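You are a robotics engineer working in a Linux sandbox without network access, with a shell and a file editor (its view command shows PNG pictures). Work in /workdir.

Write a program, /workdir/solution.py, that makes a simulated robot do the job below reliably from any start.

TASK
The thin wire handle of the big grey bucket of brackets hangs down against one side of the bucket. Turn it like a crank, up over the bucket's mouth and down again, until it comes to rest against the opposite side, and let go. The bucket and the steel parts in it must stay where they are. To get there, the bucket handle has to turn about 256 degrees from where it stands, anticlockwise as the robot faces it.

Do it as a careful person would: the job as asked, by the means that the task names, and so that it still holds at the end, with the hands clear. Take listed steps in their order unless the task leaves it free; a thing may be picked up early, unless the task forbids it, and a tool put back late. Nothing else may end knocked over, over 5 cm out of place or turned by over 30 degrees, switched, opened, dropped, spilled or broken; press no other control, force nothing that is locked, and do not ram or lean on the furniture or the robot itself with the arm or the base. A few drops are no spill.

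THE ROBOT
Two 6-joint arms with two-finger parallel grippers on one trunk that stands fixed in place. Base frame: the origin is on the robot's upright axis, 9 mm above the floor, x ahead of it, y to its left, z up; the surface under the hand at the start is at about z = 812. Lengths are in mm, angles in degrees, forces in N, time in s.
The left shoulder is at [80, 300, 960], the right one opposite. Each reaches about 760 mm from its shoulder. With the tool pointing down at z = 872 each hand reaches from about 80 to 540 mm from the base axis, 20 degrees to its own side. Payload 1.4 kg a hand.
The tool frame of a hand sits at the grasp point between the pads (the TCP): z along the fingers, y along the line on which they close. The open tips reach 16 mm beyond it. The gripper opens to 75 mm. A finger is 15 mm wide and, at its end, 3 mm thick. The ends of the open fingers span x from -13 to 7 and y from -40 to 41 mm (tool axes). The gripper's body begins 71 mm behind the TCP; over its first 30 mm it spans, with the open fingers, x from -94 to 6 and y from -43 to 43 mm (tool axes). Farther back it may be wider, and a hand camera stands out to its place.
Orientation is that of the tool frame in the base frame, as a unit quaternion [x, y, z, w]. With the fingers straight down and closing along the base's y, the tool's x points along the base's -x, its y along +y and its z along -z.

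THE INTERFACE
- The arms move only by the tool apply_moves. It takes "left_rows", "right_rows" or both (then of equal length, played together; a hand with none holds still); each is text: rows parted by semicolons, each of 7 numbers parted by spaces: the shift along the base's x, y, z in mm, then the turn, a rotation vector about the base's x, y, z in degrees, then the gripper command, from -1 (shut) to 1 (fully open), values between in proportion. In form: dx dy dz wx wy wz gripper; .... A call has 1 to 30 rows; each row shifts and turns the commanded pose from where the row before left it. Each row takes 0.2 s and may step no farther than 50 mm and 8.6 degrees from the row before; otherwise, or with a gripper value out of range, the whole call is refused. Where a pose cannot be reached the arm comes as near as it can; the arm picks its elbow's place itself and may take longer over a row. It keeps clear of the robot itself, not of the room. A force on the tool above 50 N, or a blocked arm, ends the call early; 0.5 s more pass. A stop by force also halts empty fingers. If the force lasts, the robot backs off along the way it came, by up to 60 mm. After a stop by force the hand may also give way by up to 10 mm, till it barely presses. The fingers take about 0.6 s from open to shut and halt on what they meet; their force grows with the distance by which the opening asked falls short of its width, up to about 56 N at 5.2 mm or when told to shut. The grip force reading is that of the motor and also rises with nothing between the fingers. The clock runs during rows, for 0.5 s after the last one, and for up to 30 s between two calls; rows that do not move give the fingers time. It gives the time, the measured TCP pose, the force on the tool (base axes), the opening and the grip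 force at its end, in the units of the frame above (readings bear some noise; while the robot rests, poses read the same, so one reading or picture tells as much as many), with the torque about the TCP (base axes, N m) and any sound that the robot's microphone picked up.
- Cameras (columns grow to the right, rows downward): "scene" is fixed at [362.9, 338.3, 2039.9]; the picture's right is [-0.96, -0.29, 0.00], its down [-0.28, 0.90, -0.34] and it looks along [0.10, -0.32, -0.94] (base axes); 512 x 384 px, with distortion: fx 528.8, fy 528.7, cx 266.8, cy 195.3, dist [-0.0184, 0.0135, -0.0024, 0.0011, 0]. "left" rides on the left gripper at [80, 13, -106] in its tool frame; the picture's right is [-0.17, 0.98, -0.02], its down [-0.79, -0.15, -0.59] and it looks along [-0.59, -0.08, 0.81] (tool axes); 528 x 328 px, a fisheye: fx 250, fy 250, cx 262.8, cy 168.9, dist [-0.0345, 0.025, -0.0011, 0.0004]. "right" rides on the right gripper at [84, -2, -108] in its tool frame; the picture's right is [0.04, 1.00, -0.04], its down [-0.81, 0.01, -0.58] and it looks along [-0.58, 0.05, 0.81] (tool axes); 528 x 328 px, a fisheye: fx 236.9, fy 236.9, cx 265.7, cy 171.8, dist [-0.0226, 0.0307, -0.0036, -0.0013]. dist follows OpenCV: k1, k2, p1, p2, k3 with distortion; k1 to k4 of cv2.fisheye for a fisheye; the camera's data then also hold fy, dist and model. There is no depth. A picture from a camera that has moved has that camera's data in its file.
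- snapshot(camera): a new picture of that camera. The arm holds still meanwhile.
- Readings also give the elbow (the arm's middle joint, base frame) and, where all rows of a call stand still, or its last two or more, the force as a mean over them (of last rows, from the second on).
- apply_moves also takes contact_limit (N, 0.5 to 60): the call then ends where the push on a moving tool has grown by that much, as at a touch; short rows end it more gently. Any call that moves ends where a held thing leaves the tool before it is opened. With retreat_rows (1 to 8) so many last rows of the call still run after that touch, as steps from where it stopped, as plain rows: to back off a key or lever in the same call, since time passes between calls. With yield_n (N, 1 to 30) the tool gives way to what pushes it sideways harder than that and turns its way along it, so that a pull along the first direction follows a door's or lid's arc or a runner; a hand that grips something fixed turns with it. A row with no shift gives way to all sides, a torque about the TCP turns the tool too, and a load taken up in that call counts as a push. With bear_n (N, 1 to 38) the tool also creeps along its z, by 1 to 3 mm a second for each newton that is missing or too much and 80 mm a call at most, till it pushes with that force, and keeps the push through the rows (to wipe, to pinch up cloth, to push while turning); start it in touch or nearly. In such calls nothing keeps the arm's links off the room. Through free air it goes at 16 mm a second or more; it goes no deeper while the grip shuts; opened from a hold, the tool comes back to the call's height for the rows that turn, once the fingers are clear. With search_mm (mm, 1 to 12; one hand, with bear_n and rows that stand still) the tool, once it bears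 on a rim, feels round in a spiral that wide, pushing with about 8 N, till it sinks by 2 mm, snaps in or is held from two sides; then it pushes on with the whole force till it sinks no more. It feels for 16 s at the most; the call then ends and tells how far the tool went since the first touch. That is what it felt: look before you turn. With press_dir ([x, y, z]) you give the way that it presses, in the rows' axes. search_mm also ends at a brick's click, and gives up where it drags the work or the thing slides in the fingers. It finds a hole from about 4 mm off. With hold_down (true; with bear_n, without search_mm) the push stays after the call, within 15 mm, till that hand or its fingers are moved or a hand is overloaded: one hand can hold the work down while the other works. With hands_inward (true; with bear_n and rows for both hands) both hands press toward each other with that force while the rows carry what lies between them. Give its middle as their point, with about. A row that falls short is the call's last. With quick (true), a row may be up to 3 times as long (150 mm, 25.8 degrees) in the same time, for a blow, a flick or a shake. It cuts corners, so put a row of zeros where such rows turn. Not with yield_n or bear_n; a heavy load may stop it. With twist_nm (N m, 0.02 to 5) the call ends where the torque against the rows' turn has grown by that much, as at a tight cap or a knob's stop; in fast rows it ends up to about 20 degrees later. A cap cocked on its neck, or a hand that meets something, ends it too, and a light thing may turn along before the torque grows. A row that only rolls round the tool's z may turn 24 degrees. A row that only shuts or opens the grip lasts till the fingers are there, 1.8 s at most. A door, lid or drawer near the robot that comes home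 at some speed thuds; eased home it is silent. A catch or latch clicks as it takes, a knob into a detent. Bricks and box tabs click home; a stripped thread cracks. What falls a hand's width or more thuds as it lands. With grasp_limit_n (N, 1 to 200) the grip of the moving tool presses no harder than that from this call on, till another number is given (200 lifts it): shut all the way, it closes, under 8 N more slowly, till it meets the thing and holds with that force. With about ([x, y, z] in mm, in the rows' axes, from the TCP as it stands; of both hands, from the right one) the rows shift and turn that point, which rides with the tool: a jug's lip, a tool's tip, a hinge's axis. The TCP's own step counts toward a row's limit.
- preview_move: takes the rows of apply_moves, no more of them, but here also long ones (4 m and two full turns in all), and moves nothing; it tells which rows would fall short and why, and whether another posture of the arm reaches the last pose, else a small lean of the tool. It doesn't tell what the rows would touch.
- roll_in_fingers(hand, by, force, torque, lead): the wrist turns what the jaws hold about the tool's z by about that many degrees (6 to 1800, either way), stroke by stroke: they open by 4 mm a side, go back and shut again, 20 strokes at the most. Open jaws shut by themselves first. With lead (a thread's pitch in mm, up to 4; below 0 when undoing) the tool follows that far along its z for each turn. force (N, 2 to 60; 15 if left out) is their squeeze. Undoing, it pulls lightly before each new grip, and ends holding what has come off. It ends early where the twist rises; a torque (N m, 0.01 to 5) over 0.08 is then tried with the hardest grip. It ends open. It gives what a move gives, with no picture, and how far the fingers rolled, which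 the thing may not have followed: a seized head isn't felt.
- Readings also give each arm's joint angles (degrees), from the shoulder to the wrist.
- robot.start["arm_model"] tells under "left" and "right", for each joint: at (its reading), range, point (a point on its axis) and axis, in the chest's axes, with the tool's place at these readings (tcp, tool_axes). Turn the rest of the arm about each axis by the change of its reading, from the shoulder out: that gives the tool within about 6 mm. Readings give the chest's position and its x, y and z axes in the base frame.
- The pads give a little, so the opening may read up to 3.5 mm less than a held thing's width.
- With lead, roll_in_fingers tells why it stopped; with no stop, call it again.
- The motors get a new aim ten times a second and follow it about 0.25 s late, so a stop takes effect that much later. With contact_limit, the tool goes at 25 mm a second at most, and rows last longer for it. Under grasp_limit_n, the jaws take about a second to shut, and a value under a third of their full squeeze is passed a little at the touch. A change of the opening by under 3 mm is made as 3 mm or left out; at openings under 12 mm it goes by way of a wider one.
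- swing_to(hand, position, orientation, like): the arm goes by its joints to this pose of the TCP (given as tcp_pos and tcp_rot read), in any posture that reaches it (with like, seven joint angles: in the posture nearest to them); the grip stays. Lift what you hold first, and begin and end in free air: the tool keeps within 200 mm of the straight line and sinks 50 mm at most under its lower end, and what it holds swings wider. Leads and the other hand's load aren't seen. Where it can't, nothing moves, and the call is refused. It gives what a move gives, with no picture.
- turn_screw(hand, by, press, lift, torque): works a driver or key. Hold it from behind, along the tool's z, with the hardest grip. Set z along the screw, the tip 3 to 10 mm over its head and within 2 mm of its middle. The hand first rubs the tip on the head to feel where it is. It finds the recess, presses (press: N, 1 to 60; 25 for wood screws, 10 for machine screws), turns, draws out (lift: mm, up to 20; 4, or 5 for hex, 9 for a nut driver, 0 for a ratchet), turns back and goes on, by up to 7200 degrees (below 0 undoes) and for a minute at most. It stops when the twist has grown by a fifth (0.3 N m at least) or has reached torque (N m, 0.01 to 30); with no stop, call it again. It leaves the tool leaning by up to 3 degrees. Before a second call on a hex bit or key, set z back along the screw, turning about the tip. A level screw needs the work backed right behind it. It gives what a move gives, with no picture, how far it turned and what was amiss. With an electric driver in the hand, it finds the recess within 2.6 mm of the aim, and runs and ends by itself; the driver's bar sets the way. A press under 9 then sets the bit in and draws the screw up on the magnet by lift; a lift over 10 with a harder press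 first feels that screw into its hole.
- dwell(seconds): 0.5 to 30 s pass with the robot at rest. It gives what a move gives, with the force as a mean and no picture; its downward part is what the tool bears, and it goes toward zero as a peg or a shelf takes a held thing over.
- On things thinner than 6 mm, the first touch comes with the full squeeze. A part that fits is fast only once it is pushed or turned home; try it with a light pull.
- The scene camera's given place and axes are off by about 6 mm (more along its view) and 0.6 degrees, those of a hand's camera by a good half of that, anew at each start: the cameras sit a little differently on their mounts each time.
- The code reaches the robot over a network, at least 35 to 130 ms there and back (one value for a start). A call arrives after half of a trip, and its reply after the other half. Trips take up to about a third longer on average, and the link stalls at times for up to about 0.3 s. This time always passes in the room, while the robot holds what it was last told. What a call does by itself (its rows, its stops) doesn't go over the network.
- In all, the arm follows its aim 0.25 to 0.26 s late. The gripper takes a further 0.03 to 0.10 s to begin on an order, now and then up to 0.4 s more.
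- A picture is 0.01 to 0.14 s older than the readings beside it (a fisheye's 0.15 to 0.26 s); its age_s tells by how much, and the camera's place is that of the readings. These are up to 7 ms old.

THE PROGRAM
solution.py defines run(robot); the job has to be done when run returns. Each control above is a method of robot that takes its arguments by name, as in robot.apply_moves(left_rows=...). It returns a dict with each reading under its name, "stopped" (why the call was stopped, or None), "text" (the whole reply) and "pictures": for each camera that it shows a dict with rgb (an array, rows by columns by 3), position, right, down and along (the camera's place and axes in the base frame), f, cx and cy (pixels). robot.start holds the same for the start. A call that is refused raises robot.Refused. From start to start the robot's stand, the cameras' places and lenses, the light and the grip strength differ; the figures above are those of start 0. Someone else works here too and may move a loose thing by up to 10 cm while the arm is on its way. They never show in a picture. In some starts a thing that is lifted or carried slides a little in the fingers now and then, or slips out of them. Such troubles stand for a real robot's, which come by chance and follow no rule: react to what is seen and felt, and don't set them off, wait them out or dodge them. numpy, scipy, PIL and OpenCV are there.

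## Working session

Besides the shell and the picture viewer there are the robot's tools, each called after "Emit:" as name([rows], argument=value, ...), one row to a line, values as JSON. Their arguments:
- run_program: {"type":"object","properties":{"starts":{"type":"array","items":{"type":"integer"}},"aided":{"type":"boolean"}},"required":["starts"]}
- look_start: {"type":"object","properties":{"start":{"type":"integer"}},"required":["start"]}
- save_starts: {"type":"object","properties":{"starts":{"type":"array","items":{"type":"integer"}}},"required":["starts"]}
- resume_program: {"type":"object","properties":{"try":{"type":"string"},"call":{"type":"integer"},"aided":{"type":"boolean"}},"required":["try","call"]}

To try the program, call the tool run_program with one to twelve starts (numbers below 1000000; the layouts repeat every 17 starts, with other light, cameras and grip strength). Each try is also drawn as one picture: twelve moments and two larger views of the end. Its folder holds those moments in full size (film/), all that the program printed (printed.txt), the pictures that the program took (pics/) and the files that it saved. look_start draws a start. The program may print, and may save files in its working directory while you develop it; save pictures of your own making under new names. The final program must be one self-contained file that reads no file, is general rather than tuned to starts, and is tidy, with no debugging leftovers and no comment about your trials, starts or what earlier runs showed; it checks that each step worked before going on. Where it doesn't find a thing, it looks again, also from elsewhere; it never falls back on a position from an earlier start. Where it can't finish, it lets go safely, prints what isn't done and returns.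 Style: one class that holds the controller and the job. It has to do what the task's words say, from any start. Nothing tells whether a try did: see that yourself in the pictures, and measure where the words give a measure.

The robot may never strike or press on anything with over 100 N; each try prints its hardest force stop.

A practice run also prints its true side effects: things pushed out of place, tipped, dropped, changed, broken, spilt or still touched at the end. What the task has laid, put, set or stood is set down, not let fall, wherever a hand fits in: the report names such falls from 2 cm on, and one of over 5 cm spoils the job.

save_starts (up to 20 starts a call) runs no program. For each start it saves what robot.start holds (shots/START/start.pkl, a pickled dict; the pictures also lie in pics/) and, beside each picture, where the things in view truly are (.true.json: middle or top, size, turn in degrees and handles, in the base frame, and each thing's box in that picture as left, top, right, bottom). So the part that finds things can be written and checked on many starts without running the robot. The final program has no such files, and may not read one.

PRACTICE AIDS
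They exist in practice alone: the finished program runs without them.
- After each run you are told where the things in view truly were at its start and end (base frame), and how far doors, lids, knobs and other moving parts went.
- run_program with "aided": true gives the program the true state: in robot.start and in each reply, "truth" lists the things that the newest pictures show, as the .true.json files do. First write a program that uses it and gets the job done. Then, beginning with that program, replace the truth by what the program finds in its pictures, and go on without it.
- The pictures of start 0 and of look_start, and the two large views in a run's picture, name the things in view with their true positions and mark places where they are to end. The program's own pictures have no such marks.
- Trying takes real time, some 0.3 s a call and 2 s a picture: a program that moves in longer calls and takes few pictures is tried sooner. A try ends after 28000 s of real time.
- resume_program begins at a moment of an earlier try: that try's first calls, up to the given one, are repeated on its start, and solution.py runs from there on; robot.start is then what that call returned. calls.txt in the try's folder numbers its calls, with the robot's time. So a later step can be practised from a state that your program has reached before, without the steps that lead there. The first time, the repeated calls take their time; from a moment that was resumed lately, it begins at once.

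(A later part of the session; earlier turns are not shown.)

Emit:
run_program(starts=[306,307,308,309,310,311,312,313,314,315,316,317])

```text
start 306: the program ran to its end; ended at 78 s after 58 calls; force stops 0; side effects: none; picture: runs/016_start306/film.png
truly, at the start (base frame, mm): bucket handle middle [627.0, -43.0, 994.0], turned to -38.0 degrees (shut -38.0, open 218.0); scaly bracket middle [537.0, -486.0, 827.0], turned -76.0 degrees; wide bolt strap middle [521.0, 112.0, 1012.0], turned 15.0 degrees; rusty bracket middle [524.0, 102.0, 998.0], turned 15.0 degrees; wire brush middle [437.0, -528.0, 832.0], turned -81.0 degrees; rusty bracket middle [525.0, 59.0, 952.0], turned 107.0 degrees; bucket middle [567.0, 74.0, 971.0], turned 47.0 degrees; bare bracket middle [573.0, 74.0, 952.0], turned 106.0 degrees; wide bolt strap middle [569.0, 81.0, 1001.0], turned 107.0 degrees; bare bracket middle [621.0, 92.0, 952.0], turned 108.0 degrees; rust-spotted bracket middle [651.0, -475.0, 827.0], turned -55.0 degrees; narrow bolt strap middle [498.0, 54.0, 1027.0], turned 16.0 degrees; bare bracket middle [562.0, 38.0, 998.0], turned 12.0 degrees; bare bracket middle [583.0, 17.0, 911.0], turned 14.0 degrees; narrow bolt strap middle [573.0, 4.0, 985.0], turned 175.0 degrees; wide bolt strap middle [581.0, 9.0, 994.0], turned -8.0 degrees
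truly, at the end (base frame, mm): bucket handle middle [507.0, 191.0, 994.0], turned to 218.0 degrees (shut -38.0, open 218.0); wire brush middle [437.0, -528.0, 832.0], turned -81.0 degrees; scaly bracket middle [537.0, -486.0, 827.0], turned -76.0 degrees; rust-spotted bracket middle [651.0, -475.0, 827.0], turned -55.0 degrees; spanner middle [451.0, -838.0, 816.0], turned -93.0 degrees; sanding block middle [625.0, -742.0, 828.0], turned -23.0 degrees
truly, parts that move: bucket handle turns from -38 (shut) to 218 (open) degrees: -38 at the start, -38 to 218 on the way, 218 at the end
The handle rests against the far side, 256 degrees round.

start 307: the program ran to its end; ended at 78 s after 58 calls; force stops 0; side effects: none; picture: runs/016_start307/film.png
truly, at the start (base frame, mm): bucket handle middle [617.0, -137.0, 898.0], turned to -38.0 degrees (shut -38.0, open 218.0); wide bolt strap middle [577.0, -90.0, 899.0], turned -10.0 degrees; narrow bolt strap middle [504.0, -48.0, 928.0], turned 15.0 degrees; narrow bolt strap middle [570.0, -94.0, 890.0], turned 173.0 degrees; bare bracket middle [561.0, -64.0, 901.0], turned 10.0 degrees; rusty bracket middle [528.0, -44.0, 861.0], turned 105.0 degrees; bare bracket middle [513.0, -52.0, 788.0], turned -74.0 degrees; scaly bracket middle [538.0, -543.0, 750.0], turned -82.0 degrees; wire brush middle [448.0, -561.0, 754.0], turned -93.0 degrees; bucket middle [566.0, -32.0, 878.0], turned 46.0 degrees; wide bolt strap middle [527.0, 3.0, 914.0], turned 13.0 degrees; bare bracket middle [572.0, -32.0, 861.0], turned 105.0 degrees; bare bracket middle [573.0, -38.0, 825.0], turned 13.0 degrees; rusty bracket middle [529.0, -6.0, 901.0], turned 13.0 degrees; bare bracket middle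 [555.0, -34.0, 788.0], turned -77.0 degrees; wide bolt strap middle [568.0, -26.0, 904.0], turned 105.0 degrees
truly, at the end (base frame, mm): bucket handle middle [516.0, 73.0, 898.0], turned to 218.0 degrees (shut -38.0, open 218.0); wire brush middle [448.0, -561.0, 754.0], turned -93.0 degrees; scaly bracket middle [538.0, -543.0, 750.0], turned -82.0 degrees; rust-spotted bracket middle [630.0, -528.0, 750.0], turned -87.0 degrees; spanner middle [441.0, -839.0, 740.0], turned -95.0 degrees; brush can middle [557.0, 812.0, 791.0], turned -89.0 degrees
truly, parts that move: bucket handle turns from -38 (shut) to 218 (open) degrees: -38 at the start, -38 to 218 on the way, 218 at the end
The handle rests against the far side, 256 degrees round.

start 308: the program ran to its end; ended at 84 s after 59 calls; force stops 0; side effects: none; picture: runs/016_start308/film.png
truly, at the start (base frame, mm): bucket handle middle [667.0, -96.0, 865.0], turned to -38.0 degrees (shut -38.0, open 218.0); narrow bolt strap middle [551.0, -20.0, 893.0], turned 20.0 degrees; wide bolt strap middle [568.0, 30.0, 880.0], turned 19.0 degrees; scaly bracket middle [616.0, -477.0, 722.0], turned -79.0 degrees; rusty bracket middle [571.0, 21.0, 868.0], turned 19.0 degrees; wire brush middle [527.0, -537.0, 727.0], turned -90.0 degrees; rusty bracket middle [574.0, -15.0, 829.0], turned 111.0 degrees; bare bracket middle [607.0, -31.0, 868.0], turned 16.0 degrees; wide bolt strap middle [610.0, 6.0, 870.0], turned 110.0 degrees; bucket middle [609.0, 0.0, 845.0], turned 51.0 degrees; bare bracket middle [614.0, 1.0, 829.0], turned 110.0 degrees; rust-spotted bracket middle [699.0, -462.0, 722.0], turned -73.0 degrees; bare bracket middle [654.0, 19.0, 829.0], turned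 112.0 degrees
truly, at the end (base frame, mm): bucket handle middle [551.0, 96.0, 864.0], turned to 218.0 degrees (shut -38.0, open 218.0); wire brush middle [527.0, -537.0, 727.0], turned -90.0 degrees; scaly bracket middle [616.0, -477.0, 722.0], turned -79.0 degrees; brush can middle [523.0, 806.0, 762.0], turned -84.0 degrees
truly, parts that move: bucket handle turns from -38 (shut) to 218 (open) degrees: -38 at the start, -38 to 218 on the way, 218 at the end
The handle rests against the far side, 256 degrees round.

start 309: the program ran to its end; ended at 83 s after 62 calls; force stops 0; side effects: none; picture: runs/016_start309/film.png
truly, at the start (base frame, mm): bucket handle middle [714.0, -102.0, 960.0], turned to -38.0 degrees (shut -38.0, open 218.0); wire brush middle [518.0, -573.0, 805.0], turned -99.0 degrees; wide bolt strap middle [615.0, 49.0, 977.0], turned 14.0 degrees; scaly bracket middle [617.0, -540.0, 800.0], turned -102.0 degrees; bare bracket middle [641.0, 68.0, 802.0], turned -166.0 degrees; rusty bracket middle [617.0, 39.0, 964.0], turned 14.0 degrees; rusty bracket middle [645.0, 50.0, 881.0], turned 17.0 degrees; bare bracket middle [601.0, -11.0, 841.0], turned -74.0 degrees; narrow bolt strap middle [591.0, -6.0, 992.0], turned 15.0 degrees; wide bolt strap middle [670.0, -51.0, 961.0], turned -10.0 degrees; rusty bracket middle [617.0, -2.0, 920.0], turned 106.0 degrees; narrow bolt strap middle [662.0, -56.0, 952.0], turned 174.0 degrees; bare bracket middle [653.0, -23.0, 964.0], turned 11.0 degrees; bare bracket middle [646.0, 9.0, 841.0], turned -76.0 degrees; bucket middle [658.0, 11.0, 938.0], turned 46.0 degrees; bare bracket middle [664.0, 11.0, 920.0], turned 105.0 degrees
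truly, at the end (base frame, mm): bucket handle middle [603.0, 124.0, 960.0], turned to 218.0 degrees (shut -38.0, open 218.0); wire brush middle [518.0, -573.0, 805.0], turned -99.0 degrees; scaly bracket middle [617.0, -540.0, 800.0], turned -102.0 degrees
truly, parts that move: bucket handle turns from -38 (shut) to 218 (open) degrees: -38 at the start, -38 to 218 on the way, 218 at the end
The handle rests against the far side, 256 degrees round.

start 310: the program ran to its end; ended at 80 s after 57 calls; force stops 0; side effects: none; picture: runs/016_start310/film.png
truly, at the start (base frame, mm): bucket handle middle [680.0, -130.0, 961.0], turned to -38.0 degrees (shut -38.0, open 218.0); scaly bracket middle [552.0, -547.0, 800.0], turned -96.0 degrees; bare bracket middle [574.0, -30.0, 841.0], turned -78.0 degrees; wide bolt strap middle [640.0, -76.0, 961.0], turned -14.0 degrees; narrow bolt strap middle [565.0, -25.0, 993.0], turned 10.0 degrees; wire brush middle [461.0, -589.0, 805.0], turned -99.0 degrees; bare bracket middle [643.0, -68.0, 881.0], turned 8.0 degrees; narrow bolt strap middle [632.0, -80.0, 952.0], turned 169.0 degrees; rusty bracket middle [591.0, -23.0, 920.0], turned 101.0 degrees; wide bolt strap middle [593.0, 29.0, 978.0], turned 9.0 degrees; bare bracket middle [625.0, -46.0, 964.0], turned 6.0 degrees; bare bracket middle [621.0, 46.0, 801.0], turned -171.0 degrees; rusty bracket middle [595.0, 18.0, 964.0], turned 9.0 degrees; rusty bracket middle [638.0, -51.0, 801.0], turned -170.0 degrees; rusty bracket middle [624.0, 28.0, 881.0], turned 12.0 degrees; bare bracket middle [621.0, -14.0, 841.0], turned -81.0 degrees
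truly, at the end (base frame, mm): bucket handle middle [587.0, 106.0, 961.0], turned to 218.0 degrees (shut -38.0, open 218.0); wire brush middle [461.0, -589.0, 805.0], turned -99.0 degrees; scaly bracket middle [552.0, -547.0, 800.0], turned -96.0 degrees; rust-spotted bracket middle [656.0, -567.0, 800.0], turned -86.0 degrees; spanner middle [432.0, -877.0, 788.0], turned -99.0 degrees
truly, parts that move: bucket handle turns from -38 (shut) to 218 (open) degrees: -38 at the start, -38 to 218 on the way, 218 at the end
The handle rests against the far side, 256 degrees round.

start 311: the program ran to its end; ended at 81 s after 62 calls; force stops 0; side effects: none; picture: runs/016_start311/film.png
truly, at the start (base frame, mm): bucket handle middle [669.0, -116.0, 892.0], turned to -38.0 degrees (shut -38.0, open 218.0); scaly bracket middle [587.0, -505.0, 743.0], turned -93.0 degrees; narrow bolt strap middle [555.0, -28.0, 921.0], turned 15.0 degrees; wide bolt strap middle [629.0, -69.0, 892.0], turned -9.0 degrees; wide bolt strap middle [577.0, 23.0, 907.0], turned 14.0 degrees; narrow bolt strap middle [622.0, -74.0, 884.0], turned 174.0 degrees; wire brush middle [489.0, -565.0, 749.0], turned -65.0 degrees; bare bracket middle [613.0, -43.0, 895.0], turned 11.0 degrees; rusty bracket middle [580.0, 14.0, 895.0], turned 14.0 degrees; bucket middle [617.0, -12.0, 871.0], turned 46.0 degrees; rust-spotted bracket middle [684.0, -508.0, 743.0], turned -88.0 degrees; wide bolt strap middle [619.0, -5.0, 897.0], turned 106.0 degrees
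truly, at the end (base frame, mm): bucket handle middle [566.0, 93.0, 892.0], turned to 218.0 degrees (shut -38.0, open 218.0); wire brush middle [489.0, -565.0, 749.0], turned -65.0 degrees; scaly bracket middle [587.0, -505.0, 743.0], turned -93.0 degrees
truly, parts that move: bucket handle turns from -38 (shut) to 218 (open) degrees: -38 at the start, -38 to 218 on the way, 218 at the end
The handle rests against the far side, 256 degrees round.

start 312: the program ran to its end; ended at 82 s after 60 calls; force stops 0; side effects: none; picture: runs/016_start312/film.png
truly, at the start (base frame, mm): bucket handle middle [702.0, -187.0, 889.0], turned to -38.0 degrees (shut -38.0, open 218.0); narrow bolt strap middle [597.0, -91.0, 918.0], turned 11.0 degrees; wide bolt strap middle [666.0, -137.0, 889.0], turned -14.0 degrees; rusty bracket middle [620.0, -89.0, 852.0], turned 101.0 degrees; bare bracket middle [605.0, -96.0, 780.0], turned -78.0 degrees; narrow bolt strap middle [658.0, -141.0, 881.0], turned 169.0 degrees; bare bracket middle [652.0, -111.0, 892.0], turned 6.0 degrees; rusty bracket middle [623.0, -52.0, 892.0], turned 9.0 degrees; bucket middle [659.0, -80.0, 869.0], turned 42.0 degrees; wide bolt strap middle [622.0, -43.0, 904.0], turned 10.0 degrees; bare bracket middle [664.0, -80.0, 852.0], turned 101.0 degrees; bare bracket middle [647.0, -81.0, 780.0], turned -80.0 degrees; bare bracket middle [665.0, -86.0, 816.0], turned 10.0 degrees; rusty bracket middle [663.0, -114.0, 744.0], turned -169.0 degrees; wide bolt strap middle [661.0, -74.0, 894.0], turned 101.0 degrees; wire brush middle [496.0, -589.0, 749.0], turned -101.0 degrees
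truly, at the end (base frame, mm): bucket handle middle [616.0, 27.0, 889.0], turned to 218.0 degrees (shut -38.0, open 218.0); wire brush middle [496.0, -589.0, 749.0], turned -101.0 degrees; scaly bracket middle [592.0, -581.0, 742.0], turned -79.0 degrees
truly, parts that move: bucket handle turns from -38 (shut) to 218 (open) degrees: -38 at the start, -38 to 218 on the way, 218 at the end
The handle rests against the far side, 256 degrees round.

start 313: the program ran to its end; ended at 84 s after 60 calls; force stops 0; side effects: none; picture: runs/016_start313/film.png
truly, at the start (base frame, mm): bucket handle middle [560.0, -123.0, 978.0], turned to -38.0 degrees (shut -38.0, open 218.0); scaly bracket middle [450.0, -535.0, 817.0], turned -89.0 degrees; narrow bolt strap middle [513.0, -72.0, 970.0], turned 169.0 degrees; bare bracket middle [505.0, -39.0, 982.0], turned 6.0 degrees; rust-spotted bracket middle [536.0, -555.0, 817.0], turned -91.0 degrees; narrow bolt strap middle [445.0, -17.0, 1011.0], turned 10.0 degrees; bucket middle [513.0, -5.0, 956.0], turned 42.0 degrees; wire brush middle [340.0, -580.0, 822.0], turned -99.0 degrees; wide bolt strap middle [516.0, 2.0, 985.0], turned 101.0 degrees; wide bolt strap middle [755.0, -94.0, 807.0], turned -116.0 degrees
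truly, at the end (base frame, mm): bucket handle middle [467.0, 114.0, 978.0], turned to 218.0 degrees (shut -38.0, open 218.0); wire brush middle [340.0, -580.0, 822.0], turned -99.0 degrees; scaly bracket middle [450.0, -535.0, 817.0], turned -89.0 degrees; rust-spotted bracket middle [536.0, -555.0, 817.0], turned -91.0 degrees; sanding block middle [447.0, -800.0, 817.0], turned -51.0 degrees; spanner middle [314.0, -871.0, 806.0], turned -99.0 degrees
truly, parts that move: bucket handle turns from -38 (shut) to 218 (open) degrees: -38 at the start, -38 to 218 on the way, 218 at the end
The handle rests against the far side, 256 degrees round.

start 314: the program ran to its end; ended at 79 s after 60 calls; force stops 0; side effects: none; picture: runs/016_start314/film.png
truly, at the start (base frame, mm): bucket handle middle [638.0, -128.0, 874.0], turned to -38.0 degrees (shut -38.0, open 218.0); narrow bolt strap middle [522.0, -46.0, 903.0], turned 18.0 degrees; wide bolt strap middle [596.0, -83.0, 874.0], turned -7.0 degrees; narrow bolt strap middle [589.0, -88.0, 866.0], turned 176.0 degrees; rusty bracket middle [545.0, -41.0, 837.0], turned 108.0 degrees; bare bracket middle [579.0, -58.0, 877.0], turned 13.0 degrees; bare bracket middle [531.0, -49.0, 765.0], turned -71.0 degrees; bare bracket middle [597.0, -76.0, 801.0], turned 16.0 degrees; scaly bracket middle [576.0, -519.0, 727.0], turned -87.0 degrees; wide bolt strap middle [541.0, 6.0, 889.0], turned 16.0 degrees; rusty bracket middle [544.0, -3.0, 877.0], turned 16.0 degrees; bucket middle [582.0, -27.0, 854.0], turned 49.0 degrees; bare bracket middle [588.0, -26.0, 837.0], turned 108.0 degrees; wide bolt strap middle [584.0, -20.0, 880.0], turned 108.0 degrees; bare bracket middle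 [571.0, -29.0, 765.0], turned -74.0 degrees; rusty bracket middle [591.0, -61.0, 729.0], turned -162.0 degrees
truly, at the end (base frame, mm): bucket handle middle [527.0, 74.0, 874.0], turned to 218.0 degrees (shut -38.0, open 218.0); wire brush middle [488.0, -571.0, 732.0], turned -78.0 degrees; scaly bracket middle [576.0, -519.0, 727.0], turned -87.0 degrees; brush can middle [526.0, 807.0, 768.0], turned -86.0 degrees
truly, parts that move: bucket handle turns from -38 (shut) to 218 (open) degrees: -38 at the start, -38 to 218 on the way, 218 at the end
The handle rests against the far side, 256 degrees round.

start 315: the program ran to its end; ended at 82 s after 58 calls; force stops 0; side effects: none; picture: runs/016_start315/film.png
truly, at the start (base frame, mm): bucket handle middle [630.0, -113.0, 886.0], turned to -38.0 degrees (shut -38.0, open 218.0); wide bolt strap middle [590.0, -66.0, 887.0], turned -10.0 degrees; narrow bolt strap middle [518.0, -24.0, 916.0], turned 14.0 degrees; scaly bracket middle [542.0, -511.0, 739.0], turned -94.0 degrees; narrow bolt strap middle [583.0, -70.0, 879.0], turned 173.0 degrees; wide bolt strap middle [540.0, 27.0, 902.0], turned 13.0 degrees; bare bracket middle [575.0, -40.0, 890.0], turned 10.0 degrees; rusty bracket middle [542.0, -20.0, 849.0], turned 105.0 degrees; rusty bracket middle [542.0, 17.0, 890.0], turned 13.0 degrees; bare bracket middle [592.0, -59.0, 813.0], turned 13.0 degrees; bare bracket middle [527.0, -28.0, 777.0], turned -74.0 degrees; wire brush middle [452.0, -551.0, 745.0], turned -97.0 degrees; rusty bracket middle [568.0, 28.0, 813.0], turned 16.0 degrees; bare bracket middle [564.0, 44.0, 740.0], turned -167.0 degrees; bucket middle [580.0, -8.0, 866.0], turned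 46.0 degrees; bare bracket middle [585.0, -8.0, 849.0], turned 105.0 degrees
truly, at the end (base frame, mm): bucket handle middle [529.0, 97.0, 886.0], turned to 218.0 degrees (shut -38.0, open 218.0); wire brush middle [452.0, -551.0, 745.0], turned -97.0 degrees; scaly bracket middle [542.0, -511.0, 739.0], turned -94.0 degrees; sanding block middle [574.0, -684.0, 739.0], turned 2.0 degrees; rust-spotted bracket middle [646.0, -505.0, 739.0], turned -92.0 degrees; spanner middle [453.0, -814.0, 728.0], turned -95.0 degrees
truly, parts that move: bucket handle turns from -38 (shut) to 218 (open) degrees: -38 at the start, -38 to 218 on the way, 218 at the end
The handle rests against the far side, 256 degrees round.

start 316: the program ran to its end; ended at 78 s after 58 calls; force stops 0; side effects: none; picture: runs/016_start316/film.png
truly, at the start (base frame, mm): bucket handle middle [642.0, -179.0, 882.0], turned to -38.0 degrees (shut -38.0, open 218.0); narrow bolt strap middle [534.0, -88.0, 911.0], turned 13.0 degrees; wide bolt strap middle [604.0, -131.0, 883.0], turned -12.0 degrees; narrow bolt strap middle [597.0, -135.0, 875.0], turned 172.0 degrees; rusty bracket middle [557.0, -85.0, 846.0], turned 104.0 degrees; bare bracket middle [589.0, -105.0, 885.0], turned 9.0 degrees; bare bracket middle [606.0, -124.0, 810.0], turned 11.0 degrees; rusty bracket middle [559.0, -48.0, 885.0], turned 12.0 degrees; bucket middle [595.0, -74.0, 862.0], turned 44.0 degrees; bare bracket middle [600.0, -74.0, 846.0], turned 103.0 degrees; wide bolt strap middle [557.0, -38.0, 898.0], turned 12.0 degrees; bare bracket middle [584.0, -76.0, 774.0], turned -78.0 degrees; wide bolt strap middle [597.0, -68.0, 888.0], turned 103.0 degrees; rusty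 bracket middle [601.0, -108.0, 738.0], turned -167.0 degrees; rusty bracket middle [584.0, -38.0, 810.0], turned 15.0 degrees; scaly bracket middle [547.0, -554.0, 736.0], turned -78.0 degrees
truly, at the end (base frame, mm): bucket handle middle [548.0, 31.0, 882.0], turned to 218.0 degrees (shut -38.0, open 218.0); wire brush middle [459.0, -589.0, 742.0], turned -88.0 degrees; scaly bracket middle [547.0, -554.0, 736.0], turned -78.0 degrees; rust-spotted bracket middle [642.0, -567.0, 736.0], turned -82.0 degrees
truly, parts that move: bucket handle turns from -38 (shut) to 218 (open) degrees: -38 at the start, -38 to 218 on the way, 218 at the end
The handle rests against the far side, 256 degrees round.

start 317: the program ran to its end; ended at 80 s after 60 calls; force stops 0; side effects: none; picture: runs/016_start317/film.png
truly, at the start (base frame, mm): bucket handle middle [574.0, -139.0, 969.0], turned to -38.0 degrees (shut -38.0, open 218.0); wide bolt strap middle [533.0, -86.0, 970.0], turned -11.0 degrees; bare bracket middle [465.0, -42.0, 849.0], turned -76.0 degrees; narrow bolt strap middle [525.0, -90.0, 961.0], turned 172.0 degrees; rusty bracket middle [481.0, -34.0, 928.0], turned 103.0 degrees; narrow bolt strap middle [455.0, -37.0, 1001.0], turned 12.0 degrees; scaly bracket middle [459.0, -562.0, 807.0], turned -96.0 degrees; bare bracket middle [516.0, -57.0, 972.0], turned 8.0 degrees; bare bracket middle [509.0, 36.0, 809.0], turned -169.0 degrees; bare bracket middle [511.0, -24.0, 849.0], turned -79.0 degrees; wide bolt strap middle [481.0, 17.0, 986.0], turned 11.0 degrees; bare bracket middle [531.0, -29.0, 889.0], turned 11.0 degrees; rusty bracket middle [512.0, 18.0, 889.0], turned 14.0 degrees; bucket middle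 [523.0, -23.0, 946.0], turned 43.0 degrees; bare bracket middle [529.0, -22.0, 928.0], turned 102.0 degrees; rusty bracket middle [484.0, 7.0, 972.0], turned 11.0 degrees
truly, at the end (base frame, mm): bucket handle middle [473.0, 94.0, 969.0], turned to 218.0 degrees (shut -38.0, open 218.0); wire brush middle [363.0, -615.0, 814.0], turned -75.0 degrees; scaly bracket middle [459.0, -562.0, 807.0], turned -96.0 degrees; rust-spotted bracket middle [573.0, -570.0, 807.0], turned -99.0 degrees; spanner middle [353.0, -896.0, 796.0], turned -98.0 degrees
truly, parts that move: bucket handle turns from -38 (shut) to 218 (open) degrees: -38 at the start, -38 to 218 on the way, 218 at the end
The handle rests against the far side, 256 degrees round.
```

View /workdir/runs/016_start306/film.png

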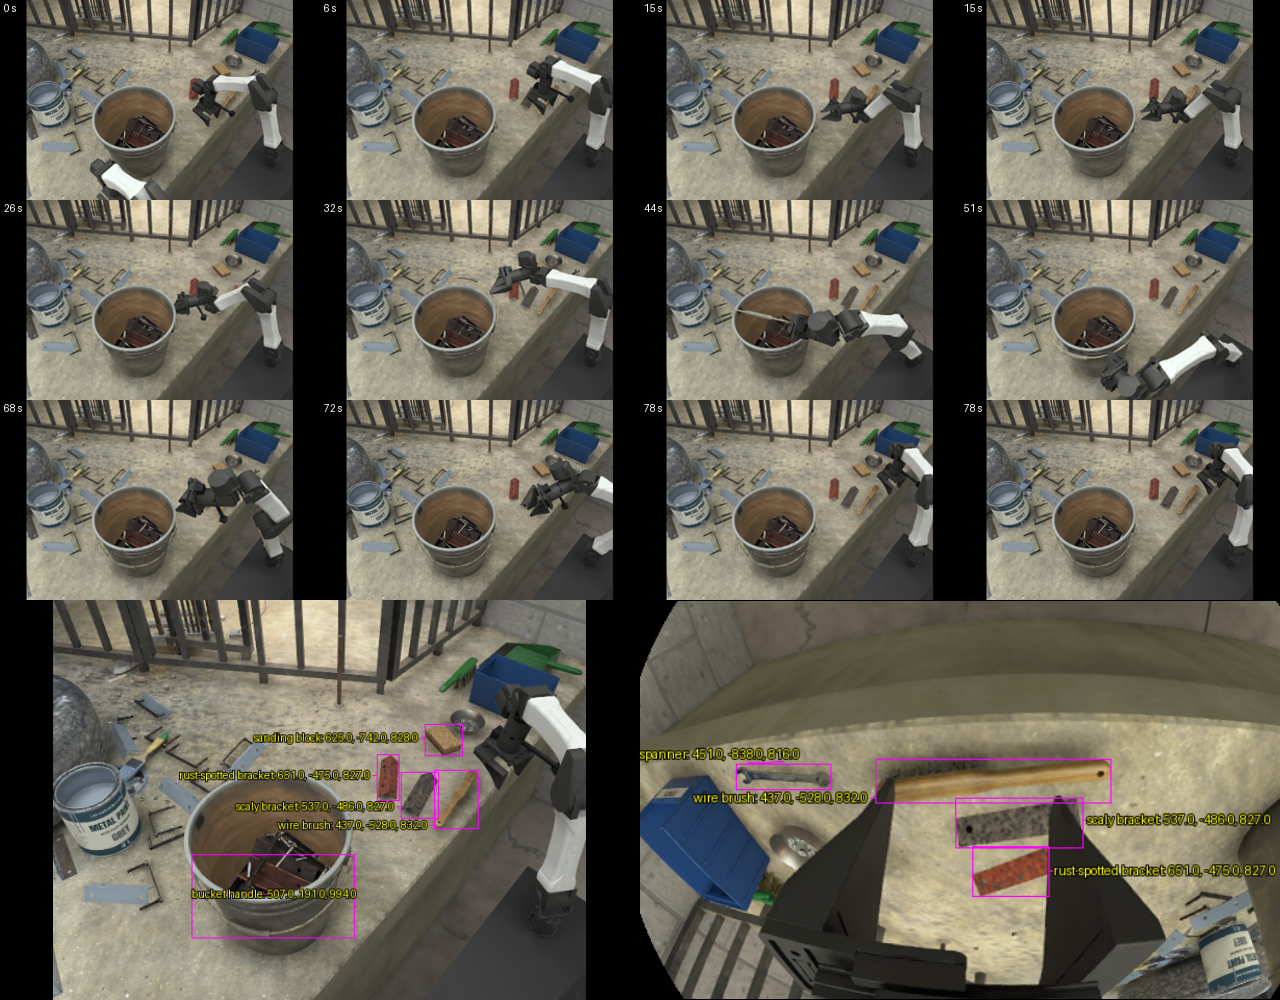

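Emit:
run_program(starts=[318,319,320,321,322,5015,77129,123456,400001,654321,818181,999983])

```text
start 318: the program ran to its end; ended at 77 s after 58 calls; force stops 0; side effects: none; picture: runs/017_start318/film.png
truly, at the start (base frame, mm): bucket handle middle [640.0, -139.0, 975.0], turned to -38.0 degrees (shut -38.0, open 218.0); bare bracket middle [536.0, -37.0, 856.0], turned -79.0 degrees; wide bolt strap middle [602.0, -84.0, 976.0], turned -15.0 degrees; bare bracket middle [604.0, -76.0, 895.0], turned 8.0 degrees; scaly bracket middle [517.0, -570.0, 814.0], turned -91.0 degrees; narrow bolt strap middle [594.0, -88.0, 967.0], turned 168.0 degrees; narrow bolt strap middle [527.0, -32.0, 1008.0], turned 10.0 degrees; rusty bracket middle [553.0, -30.0, 935.0], turned 100.0 degrees; rusty bracket middle [599.0, -59.0, 816.0], turned -170.0 degrees; bare bracket middle [587.0, -54.0, 979.0], turned 5.0 degrees; wide bolt strap middle [556.0, 21.0, 992.0], turned 8.0 degrees; wire brush middle [412.0, -587.0, 822.0], turned -109.0 degrees; bare bracket middle [583.0, -22.0, 856.0], turned -82.0 degrees; rusty bracket middle [586.0, 20.0, 895.0], turned 11.0 degrees; bare bracket middle [602.0, -27.0, 895.0], turned 9.0 degrees; rusty bracket middle [557.0, 11.0, 979.0], turned 8.0 degrees
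truly, at the end (base frame, mm): bucket handle middle [551.0, 98.0, 975.0], turned to 218.0 degrees (shut -38.0, open 218.0); wire brush middle [412.0, -587.0, 822.0], turned -109.0 degrees; scaly bracket middle [517.0, -570.0, 814.0], turned -91.0 degrees; rust-spotted bracket middle [611.0, -569.0, 814.0], turned -93.0 degrees; sanding block middle [543.0, -760.0, 815.0], turned -54.0 degrees; spanner middle [385.0, -882.0, 803.0], turned -100.0 degrees
truly, parts that move: bucket handle turns from -38 (shut) to 218 (open) degrees: -38 at the start, -38 to 218 on the way, 218 at the end
The handle rests against the far side, 256 degrees round.

start 319: the program ran to its end; ended at 83 s after 62 calls; force stops 0; side effects: none; picture: runs/017_start319/film.png
truly, at the start (base frame, mm): bucket handle middle [634.0, -156.0, 965.0], turned to -38.0 degrees (shut -38.0, open 218.0); wide bolt strap middle [595.0, -102.0, 966.0], turned -14.0 degrees; bare bracket middle [597.0, -95.0, 886.0], turned 8.0 degrees; narrow bolt strap middle [520.0, -51.0, 997.0], turned 10.0 degrees; narrow bolt strap middle [587.0, -106.0, 957.0], turned 169.0 degrees; rusty bracket middle [546.0, -49.0, 925.0], turned 101.0 degrees; bare bracket middle [580.0, -73.0, 969.0], turned 6.0 degrees; rusty bracket middle [592.0, -77.0, 807.0], turned -170.0 degrees; scaly bracket middle [508.0, -581.0, 805.0], turned -103.0 degrees; bare bracket middle [576.0, -41.0, 847.0], turned -81.0 degrees; bucket middle [588.0, -39.0, 943.0], turned 41.0 degrees; bare bracket middle [594.0, -39.0, 925.0], turned 100.0 degrees; rusty bracket middle [550.0, -9.0, 969.0], turned 9.0 degrees; wide bolt strap middle [548.0, 2.0, 982.0], turned 9.0 degrees; bare bracket middle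 [576.0, 19.0, 807.0], turned -171.0 degrees; rusty bracket middle [579.0, 1.0, 886.0], turned 12.0 degrees
truly, at the end (base frame, mm): bucket handle middle [543.0, 78.0, 965.0], turned to 218.0 degrees (shut -38.0, open 218.0); wire brush middle [416.0, -616.0, 811.0], turned -92.0 degrees; scaly bracket middle [508.0, -581.0, 805.0], turned -103.0 degrees; rust-spotted bracket middle [593.0, -585.0, 805.0], turned -101.0 degrees; sanding block middle [535.0, -753.0, 806.0], turned 28.0 degrees
truly, parts that move: bucket handle turns from -38 (shut) to 218 (open) degrees: -38 at the start, -38 to 218 on the way, 218 at the end
The handle rests against the far side, 256 degrees round.

start 320: the program ran to its end; ended at 83 s after 60 calls; force stops 0; side effects: none; picture: runs/017_start320/film.png
truly, at the start (base frame, mm): bucket handle middle [653.0, -140.0, 966.0], turned to -38.0 degrees (shut -38.0, open 218.0); scaly bracket middle [530.0, -555.0, 807.0], turned -90.0 degrees; bare bracket middle [549.0, -40.0, 848.0], turned -79.0 degrees; wide bolt strap middle [614.0, -86.0, 966.0], turned -15.0 degrees; bare bracket middle [617.0, -79.0, 887.0], turned 8.0 degrees; narrow bolt strap middle [540.0, -35.0, 998.0], turned 10.0 degrees; narrow bolt strap middle [606.0, -90.0, 958.0], turned 168.0 degrees; rusty bracket middle [566.0, -33.0, 926.0], turned 100.0 degrees; wire brush middle [422.0, -582.0, 811.0], turned -99.0 degrees; bare bracket middle [600.0, -57.0, 970.0], turned 5.0 degrees; wide bolt strap middle [569.0, 18.0, 983.0], turned 8.0 degrees; bare bracket middle [596.0, 35.0, 808.0], turned -172.0 degrees; bare bracket middle [596.0, -24.0, 848.0], turned -82.0 degrees; bare bracket middle [615.0, -30.0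, 887.0], turned 9.0 degrees; rusty bracket middle [599.0, 17.0, 887.0], turned 11.0 degrees; rusty bracket middle [570.0, 8.0, 969.0], turned 8.0 degrees
truly, at the end (base frame, mm): bucket handle middle [564.0, 94.0, 966.0], turned to 218.0 degrees (shut -38.0, open 218.0); wire brush middle [422.0, -582.0, 811.0], turned -99.0 degrees; scaly bracket middle [530.0, -555.0, 807.0], turned -90.0 degrees; rust-spotted bracket middle [618.0, -568.0, 807.0], turned -87.0 degrees; sanding block middle [528.0, -744.0, 808.0], turned -71.0 degrees; spanner middle [400.0, -877.0, 796.0], turned -100.0 degrees
truly, parts that move: bucket handle turns from -38 (shut) to 218 (open) degrees: -38 at the start, -38 to 218 on the way, 218 at the end
The handle rests against the far side, 256 degrees round.

start 321: the program ran to its end; ended at 78 s after 58 calls; force stops 0; side effects: none; picture: runs/017_start321/film.png
truly, at the start (base frame, mm): bucket handle middle [672.0, -200.0, 883.0], turned to -38.0 degrees (shut -38.0, open 218.0); narrow bolt strap middle [569.0, -103.0, 912.0], turned 10.0 degrees; wide bolt strap middle [637.0, -150.0, 883.0], turned -15.0 degrees; narrow bolt strap middle [630.0, -154.0, 875.0], turned 168.0 degrees; rusty bracket middle [593.0, -102.0, 846.0], turned 100.0 degrees; bare bracket middle [578.0, -108.0, 774.0], turned -79.0 degrees; bare bracket middle [624.0, -124.0, 886.0], turned 5.0 degrees; rusty bracket middle [597.0, -64.0, 886.0], turned 8.0 degrees; bucket middle [632.0, -93.0, 862.0], turned 41.0 degrees; wide bolt strap middle [596.0, -55.0, 898.0], turned 8.0 degrees; bare bracket middle [637.0, -93.0, 846.0], turned 100.0 degrees; bare bracket middle [638.0, -99.0, 810.0], turned 8.0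 degrees; bare bracket middle [620.0, -94.0, 774.0], turned -82.0 degrees; wide bolt strap middle [634.0, -87.0, 888.0], turned 100.0 degrees; rusty bracket middle [623.0, -56.0, 810.0], turned 11.0 degrees; scaly bracket middle [555.0, -574.0, 737.0], turned -97.0 degrees
truly, at the end (base frame, mm): bucket handle middle [591.0, 15.0, 883.0], turned to 218.0 degrees (shut -38.0, open 218.0); wire brush middle [466.0, -617.0, 741.0], turned -102.0 degrees; scaly bracket middle [555.0, -574.0, 737.0], turned -97.0 degrees; rust-spotted bracket middle [646.0, -582.0, 737.0], turned -85.0 degrees
truly, parts that move: bucket handle turns from -38 (shut) to 218 (open) degrees: -38 at the start, -38 to 218 on the way, 218 at the end
The handle rests against the far side, 256 degrees round.

start 322: the program ran to its end; ended at 80 s after 60 calls; force stops 0; side effects: none; picture: runs/017_start322/film.png
truly, at the start (base frame, mm): bucket handle middle [683.0, -195.0, 869.0], turned to -38.0 degrees (shut -38.0, open 218.0); narrow bolt strap middle [581.0, -98.0, 898.0], turned 10.0 degrees; wide bolt strap middle [648.0, -145.0, 869.0], turned -15.0 degrees; narrow bolt strap middle [641.0, -149.0, 861.0], turned 168.0 degrees; rusty bracket middle [605.0, -97.0, 833.0], turned 100.0 degrees; bare bracket middle [635.0, -119.0, 872.0], turned 5.0 degrees; bare bracket middle [589.0, -103.0, 761.0], turned -79.0 degrees; rusty bracket middle [608.0, -60.0, 872.0], turned 8.0 degrees; bucket middle [642.0, -88.0, 849.0], turned 41.0 degrees; wide bolt strap middle [607.0, -51.0, 884.0], turned 8.0 degrees; bare bracket middle [648.0, -88.0, 833.0], turned 100.0 degrees; wide bolt strap middle [645.0, -82.0, 875.0], turned 100.0 degrees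; bare bracket middle [649.0, -94.0, 797.0], turned 8.0 degrees; bare bracket middle [631.0, -89.0, 761.0], turned -82.0 degrees; rusty bracket middle [646.0, -122.0, 726.0], turned -170.0 degrees; scaly bracket middle [567.0, -564.0, 724.0], turned -96.0 degrees
truly, at the end (base frame, mm): bucket handle middle [602.0, 18.0, 869.0], turned to 218.0 degrees (shut -38.0, open 218.0); wire brush middle [474.0, -611.0, 728.0], turned -104.0 degrees; scaly bracket middle [567.0, -564.0, 724.0], turned -96.0 degrees
truly, parts that move: bucket handle turns from -38 (shut) to 218 (open) degrees: -38 at the start, -38 to 218 on the way, 218 at the end
The handle rests against the far side, 256 degrees round.

start 5015: the program ran to its end; ended at 84 s after 60 calls; force stops 0; side effects: none; picture: runs/017_start5015/film.png
truly, at the start (base frame, mm): bucket handle middle [627.0, -43.0, 994.0], turned to -38.0 degrees (shut -38.0, open 218.0); bare bracket middle [548.0, 133.0, 829.0], turned -165.0 degrees; scaly bracket middle [537.0, -486.0, 827.0], turned -76.0 degrees; rusty bracket middle [553.0, 114.0, 911.0], turned 18.0 degrees; wide bolt strap middle [521.0, 112.0, 1012.0], turned 15.0 degrees; rusty bracket middle [524.0, 102.0, 998.0], turned 15.0 degrees; wire brush middle [437.0, -528.0, 832.0], turned -81.0 degrees; bare bracket middle [508.0, 50.0, 870.0], turned -72.0 degrees; bare bracket middle [554.0, 71.0, 870.0], turned -75.0 degrees; rusty bracket middle [525.0, 59.0, 952.0], turned 107.0 degrees; bucket middle [567.0, 74.0, 971.0], turned 47.0 degrees; bare bracket middle [575.0, 68.0, 911.0], turned 15.0 degrees; bare bracket middle [573.0, 74.0, 952.0], turned 106.0 degrees; rusty bracket middle [603.0, 85.0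, 870.0], turned -74.0 degrees; wide bolt strap middle [569.0, 81.0, 1001.0], turned 107.0 degrees; bare bracket middle [621.0, 92.0, 952.0], turned 108.0 degrees
truly, at the end (base frame, mm): bucket handle middle [507.0, 191.0, 994.0], turned to 218.0 degrees (shut -38.0, open 218.0); wire brush middle [437.0, -528.0, 832.0], turned -81.0 degrees; scaly bracket middle [537.0, -486.0, 827.0], turned -76.0 degrees; rust-spotted bracket middle [651.0, -475.0, 827.0], turned -55.0 degrees; spanner middle [451.0, -838.0, 816.0], turned -93.0 degrees; sanding block middle [625.0, -742.0, 828.0], turned -23.0 degrees
truly, parts that move: bucket handle turns from -38 (shut) to 218 (open) degrees: -38 at the start, -38 to 218 on the way, 218 at the end
Setback: the right arm stopped short (out of reach).
The handle rests against the far side, 256 degrees round.

start 77129: the program ran to its end; ended at 78 s after 58 calls; force stops 0; side effects: none; picture: runs/017_start77129/film.png
truly, at the start (base frame, mm): bucket handle middle [627.0, -43.0, 994.0], turned to -38.0 degrees (shut -38.0, open 218.0); bare bracket middle [548.0, 133.0, 829.0], turned -165.0 degrees; scaly bracket middle [537.0, -486.0, 827.0], turned -76.0 degrees; rusty bracket middle [553.0, 114.0, 911.0], turned 18.0 degrees; wide bolt strap middle [521.0, 112.0, 1012.0], turned 15.0 degrees; rusty bracket middle [524.0, 101.0, 998.0], turned 15.0 degrees; wire brush middle [437.0, -528.0, 832.0], turned -81.0 degrees; bare bracket middle [508.0, 50.0, 870.0], turned -72.0 degrees; bare bracket middle [557.0, 82.0, 829.0], turned -160.0 degrees; bare bracket middle [554.0, 71.0, 870.0], turned -75.0 degrees; rusty bracket middle [525.0, 59.0, 952.0], turned 107.0 degrees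; bucket middle [567.0, 74.0, 971.0], turned 47.0 degrees; bare bracket middle [573.0, 74.0, 952.0], turned 106.0 degrees; rusty bracket middle [603.0, 85.0, 870.0], turned -74.0 degrees; wide bolt strap middle [569.0, 81.0, 1001.0], turned 107.0 degrees; bare bracket middle [621.0, 92.0, 952.0], turned 108.0 degrees
truly, at the end (base frame, mm): bucket handle middle [507.0, 191.0, 994.0], turned to 218.0 degrees (shut -38.0, open 218.0); wire brush middle [437.0, -528.0, 832.0], turned -81.0 degrees; scaly bracket middle [537.0, -486.0, 827.0], turned -76.0 degrees; rust-spotted bracket middle [651.0, -475.0, 827.0], turned -55.0 degrees; spanner middle [451.0, -838.0, 816.0], turned -93.0 degrees; sanding block middle [625.0, -742.0, 828.0], turned -23.0 degrees
truly, parts that move: bucket handle turns from -38 (shut) to 218 (open) degrees: -38 at the start, -38 to 218 on the way, 218 at the end
The handle rests against the far side, 256 degrees round.

start 123456: the program ran to its end; ended at 78 s after 58 calls; force stops 0; side effects: none; picture: runs/017_start123456/film.png
truly, at the start (base frame, mm): bucket handle middle [667.0, -96.0, 865.0], turned to -38.0 degrees (shut -38.0, open 218.0); narrow bolt strap middle [551.0, -20.0, 893.0], turned 20.0 degrees; wide bolt strap middle [568.0, 30.0, 880.0], turned 19.0 degrees; scaly bracket middle [616.0, -477.0, 722.0], turned -79.0 degrees; rusty bracket middle [571.0, 21.0, 868.0], turned 19.0 degrees; wide bolt strap middle [625.0, -54.0, 865.0], turned -5.0 degrees; wire brush middle [527.0, -537.0, 727.0], turned -90.0 degrees; narrow bolt strap middle [618.0, -59.0, 857.0], turned 179.0 degrees; rusty bracket middle [574.0, -15.0, 829.0], turned 111.0 degrees; bare bracket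 middle [607.0, -31.0, 868.0], turned 16.0 degrees; bare bracket middle [560.0, -24.0, 759.0], turned -69.0 degrees; bare bracket middle [626.0, -47.0, 794.0], turned 18.0 degrees; wide bolt strap middle [610.0, 6.0, 870.0], turned 110.0 degrees; bucket middle [609.0, 0.0, 845.0], turned 51.0 degrees; bare bracket middle [614.0, 1.0, 829.0], turned 110.0 degrees; rust-spotted bracket middle [699.0, -462.0, 722.0], turned -73.0 degrees
truly, at the end (base frame, mm): bucket handle middle [551.0, 96.0, 865.0], turned to 218.0 degrees (shut -38.0, open 218.0); wire brush middle [527.0, -537.0, 727.0], turned -90.0 degrees; scaly bracket middle [616.0, -477.0, 722.0], turned -79.0 degrees; brush can middle [523.0, 806.0, 762.0], turned -84.0 degrees
truly, parts that move: bucket handle turns from -38 (shut) to 218 (open) degrees: -38 at the start, -38 to 218 on the way, 218 at the end
The handle rests against the far side, 256 degrees round.

start 400001: the program ran to its end; ended at 83 s after 60 calls; force stops 0; side effects: none; picture: runs/017_start400001/film.png
truly, at the start (base frame, mm): bucket handle middle [638.0, -128.0, 874.0], turned to -38.0 degrees (shut -38.0, open 218.0); narrow bolt strap middle [522.0, -46.0, 903.0], turned 18.0 degrees; wide bolt strap middle [596.0, -83.0, 874.0], turned -7.0 degrees; narrow bolt strap middle [589.0, -88.0, 866.0], turned 176.0 degrees; bare bracket middle [579.0, -58.0, 877.0], turned 13.0 degrees; bare bracket middle [597.0, -76.0, 801.0], turned 16.0 degrees; scaly bracket middle [576.0, -519.0, 727.0], turned -87.0 degrees; wide bolt strap middle [541.0, 6.0, 889.0], turned 16.0 degrees; rusty bracket middle [544.0, -3.0, 877.0], turned 16.0 degrees; bucket middle [582.0, -27.0, 854.0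], turned 49.0 degrees; wire brush middle [488.0, -571.0, 732.0], turned -78.0 degrees; wide bolt strap middle [584.0, -20.0, 879.0], turned 108.0 degrees; bare bracket middle [629.0, -9.0, 837.0], turned 109.0 degrees; rust-spotted bracket middle [669.0, -515.0, 727.0], turned -75.0 degrees; painted bracket middle [734.0, 548.0, 732.0], turned 48.0 degrees
truly, at the end (base frame, mm): bucket handle middle [527.0, 74.0, 874.0], turned to 218.0 degrees (shut -38.0, open 218.0); wire brush middle [488.0, -571.0, 732.0], turned -78.0 degrees; scaly bracket middle [576.0, -519.0, 727.0], turned -87.0 degrees; brush can middle [526.0, 807.0, 768.0], turned -86.0 degrees
truly, parts that move: bucket handle turns from -38 (shut) to 218 (open) degrees: -38 at the start, -38 to 218 on the way, 218 at the end
The handle rests against the far side, 256 degrees round.

start 654321: the program ran to its end; ended at 97 s after 73 calls; force stops 0; side effects: none; picture: runs/017_start654321/film.png
truly, at the start (base frame, mm): bucket handle middle [638.0, -128.0, 874.0], turned to -38.0 degrees (shut -38.0, open 218.0); narrow bolt strap middle [522.0, -46.0, 903.0], turned 18.0 degrees; wide bolt strap middle [596.0, -83.0, 874.0], turned -7.0 degrees; narrow bolt strap middle [589.0, -88.0, 866.0], turned 176.0 degrees; rusty bracket middle [545.0, -41.0, 837.0], turned 108.0 degrees; bare bracket middle [579.0, -58.0, 877.0], turned 13.0 degrees; bare bracket middle [531.0, -49.0, 765.0], turned -71.0 degrees; bare bracket middle [597.0, -76.0, 801.0], turned 16.0 degrees; scaly bracket middle [576.0, -519.0, 727.0], turned -87.0 degrees; wide bolt strap middle [541.0, 6.0, 889.0], turned 16.0 degrees; rusty bracket middle [544.0, -3.0, 877.0], turned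 16.0 degrees; bucket middle [582.0, -27.0, 854.0], turned 49.0 degrees; bare bracket middle [588.0, -26.0, 837.0], turned 108.0 degrees; wide bolt strap middle [584.0, -20.0, 879.0], turned 108.0 degrees; bare bracket middle [571.0, -29.0, 765.0], turned -74.0 degrees; rusty bracket middle [591.0, -61.0, 729.0], turned -162.0 degrees
truly, at the end (base frame, mm): bucket handle middle [527.0, 75.0, 874.0], turned to 218.0 degrees (shut -38.0, open 218.0); wire brush middle [488.0, -571.0, 732.0], turned -78.0 degrees; scaly bracket middle [576.0, -519.0, 727.0], turned -87.0 degrees; brush can middle [526.0, 807.0, 768.0], turned -86.0 degrees
truly, parts that move: bucket handle turns from -38 (shut) to 218 (open) degrees: -38 at the start, -38 to 218 on the way, 218 at the end
Setback: the handle stops short of the bucket's side.
The handle rests against the far side, 256 degrees round.

start 818181: the program ran to its end; ended at 85 s after 62 calls; force stops 0; side effects: none; picture: runs/017_start818181/film.png
truly, at the start (base frame, mm): bucket handle middle [669.0, -116.0, 892.0], turned to -38.0 degrees (shut -38.0, open 218.0); narrow bolt strap middle [555.0, -28.0, 921.0], turned 15.0 degrees; scaly bracket middle [587.0, -505.0, 743.0], turned -93.0 degrees; wide bolt strap middle [629.0, -69.0, 892.0], turned -9.0 degrees; narrow bolt strap middle [622.0, -74.0, 884.0], turned 174.0 degrees; wide bolt strap middle [577.0, 23.0, 907.0], turned 14.0 degrees; rusty bracket middle [580.0, -24.0, 854.0], turned 106.0 degrees; bare bracket middle [564.0, -32.0, 781.0], turned -73.0 degrees; bare bracket middle [613.0, -43.0, 895.0], turned 11.0 degrees; wire brush middle [489.0, -565.0, 749.0], turned -65.0 degrees; rusty bracket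 middle [580.0, 14.0, 895.0], turned 14.0 degrees; rusty bracket middle [605.0, 25.0, 818.0], turned 17.0 degrees; bare bracket middle [601.0, 41.0, 745.0], turned -166.0 degrees; bucket middle [617.0, -12.0, 871.0], turned 46.0 degrees; bare bracket middle [623.0, -11.0, 854.0], turned 105.0 degrees; rusty bracket middle [624.0, -46.0, 745.0], turned -165.0 degrees
truly, at the end (base frame, mm): bucket handle middle [566.0, 93.0, 892.0], turned to 218.0 degrees (shut -38.0, open 218.0); wire brush middle [489.0, -565.0, 749.0], turned -65.0 degrees; scaly bracket middle [587.0, -505.0, 743.0], turned -93.0 degrees
truly, parts that move: bucket handle turns from -38 (shut) to 218 (open) degrees: -38 at the start, -38 to 218 on the way, 218 at the end
The handle rests against the far side, 256 degrees round.

start 999983: the program ran to its end; ended at 81 s after 58 calls; force stops 0; side effects: none; picture: runs/017_start999983/film.png
truly, at the start (base frame, mm): bucket handle middle [630.0, -113.0, 886.0], turned to -38.0 degrees (shut -38.0, open 218.0); scaly bracket middle [542.0, -511.0, 739.0], turned -94.0 degrees; wide bolt strap middle [590.0, -66.0, 887.0], turned -10.0 degrees; narrow bolt strap middle [518.0, -24.0, 916.0], turned 14.0 degrees; narrow bolt strap middle [583.0, -70.0, 879.0], turned 173.0 degrees; wide bolt strap middle [540.0, 27.0, 902.0], turned 13.0 degrees; wire brush middle [452.0, -551.0, 745.0], turned -97.0 degrees; bare bracket middle [575.0, -40.0, 890.0], turned 10.0 degrees; rusty bracket middle [542.0, -20.0, 849.0], turned 105.0 degrees; rusty bracket middle [542.0, 17.0, 890.0], turned 13.0 degrees; bare bracket middle [527.0, -28.0, 777.0], turned -74.0 degrees; rusty bracket middle [568.0, 28.0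, 813.0], turned 16.0 degrees; bucket middle [580.0, -8.0, 866.0], turned 46.0 degrees; rust-spotted bracket middle [646.0, -505.0, 739.0], turned -92.0 degrees; bare bracket middle [585.0, -8.0, 849.0], turned 105.0 degrees; bare bracket middle [587.0, -14.0, 813.0], turned 13.0 degrees
truly, at the end (base frame, mm): bucket handle middle [529.0, 97.0, 886.0], turned to 218.0 degrees (shut -38.0, open 218.0); wire brush middle [452.0, -551.0, 745.0], turned -97.0 degrees; scaly bracket middle [542.0, -511.0, 739.0], turned -94.0 degrees; sanding block middle [574.0, -684.0, 739.0], turned 2.0 degrees; rust-spotted bracket middle [646.0, -505.0, 739.0], turned -92.0 degrees; spanner middle [453.0, -814.0, 728.0], turned -95.0 degrees
truly, parts that move: bucket handle turns from -38 (shut) to 218 (open) degrees: -38 at the start, -38 to 218 on the way, 218 at the end
The handle rests against the far side, 256 degrees round.
```

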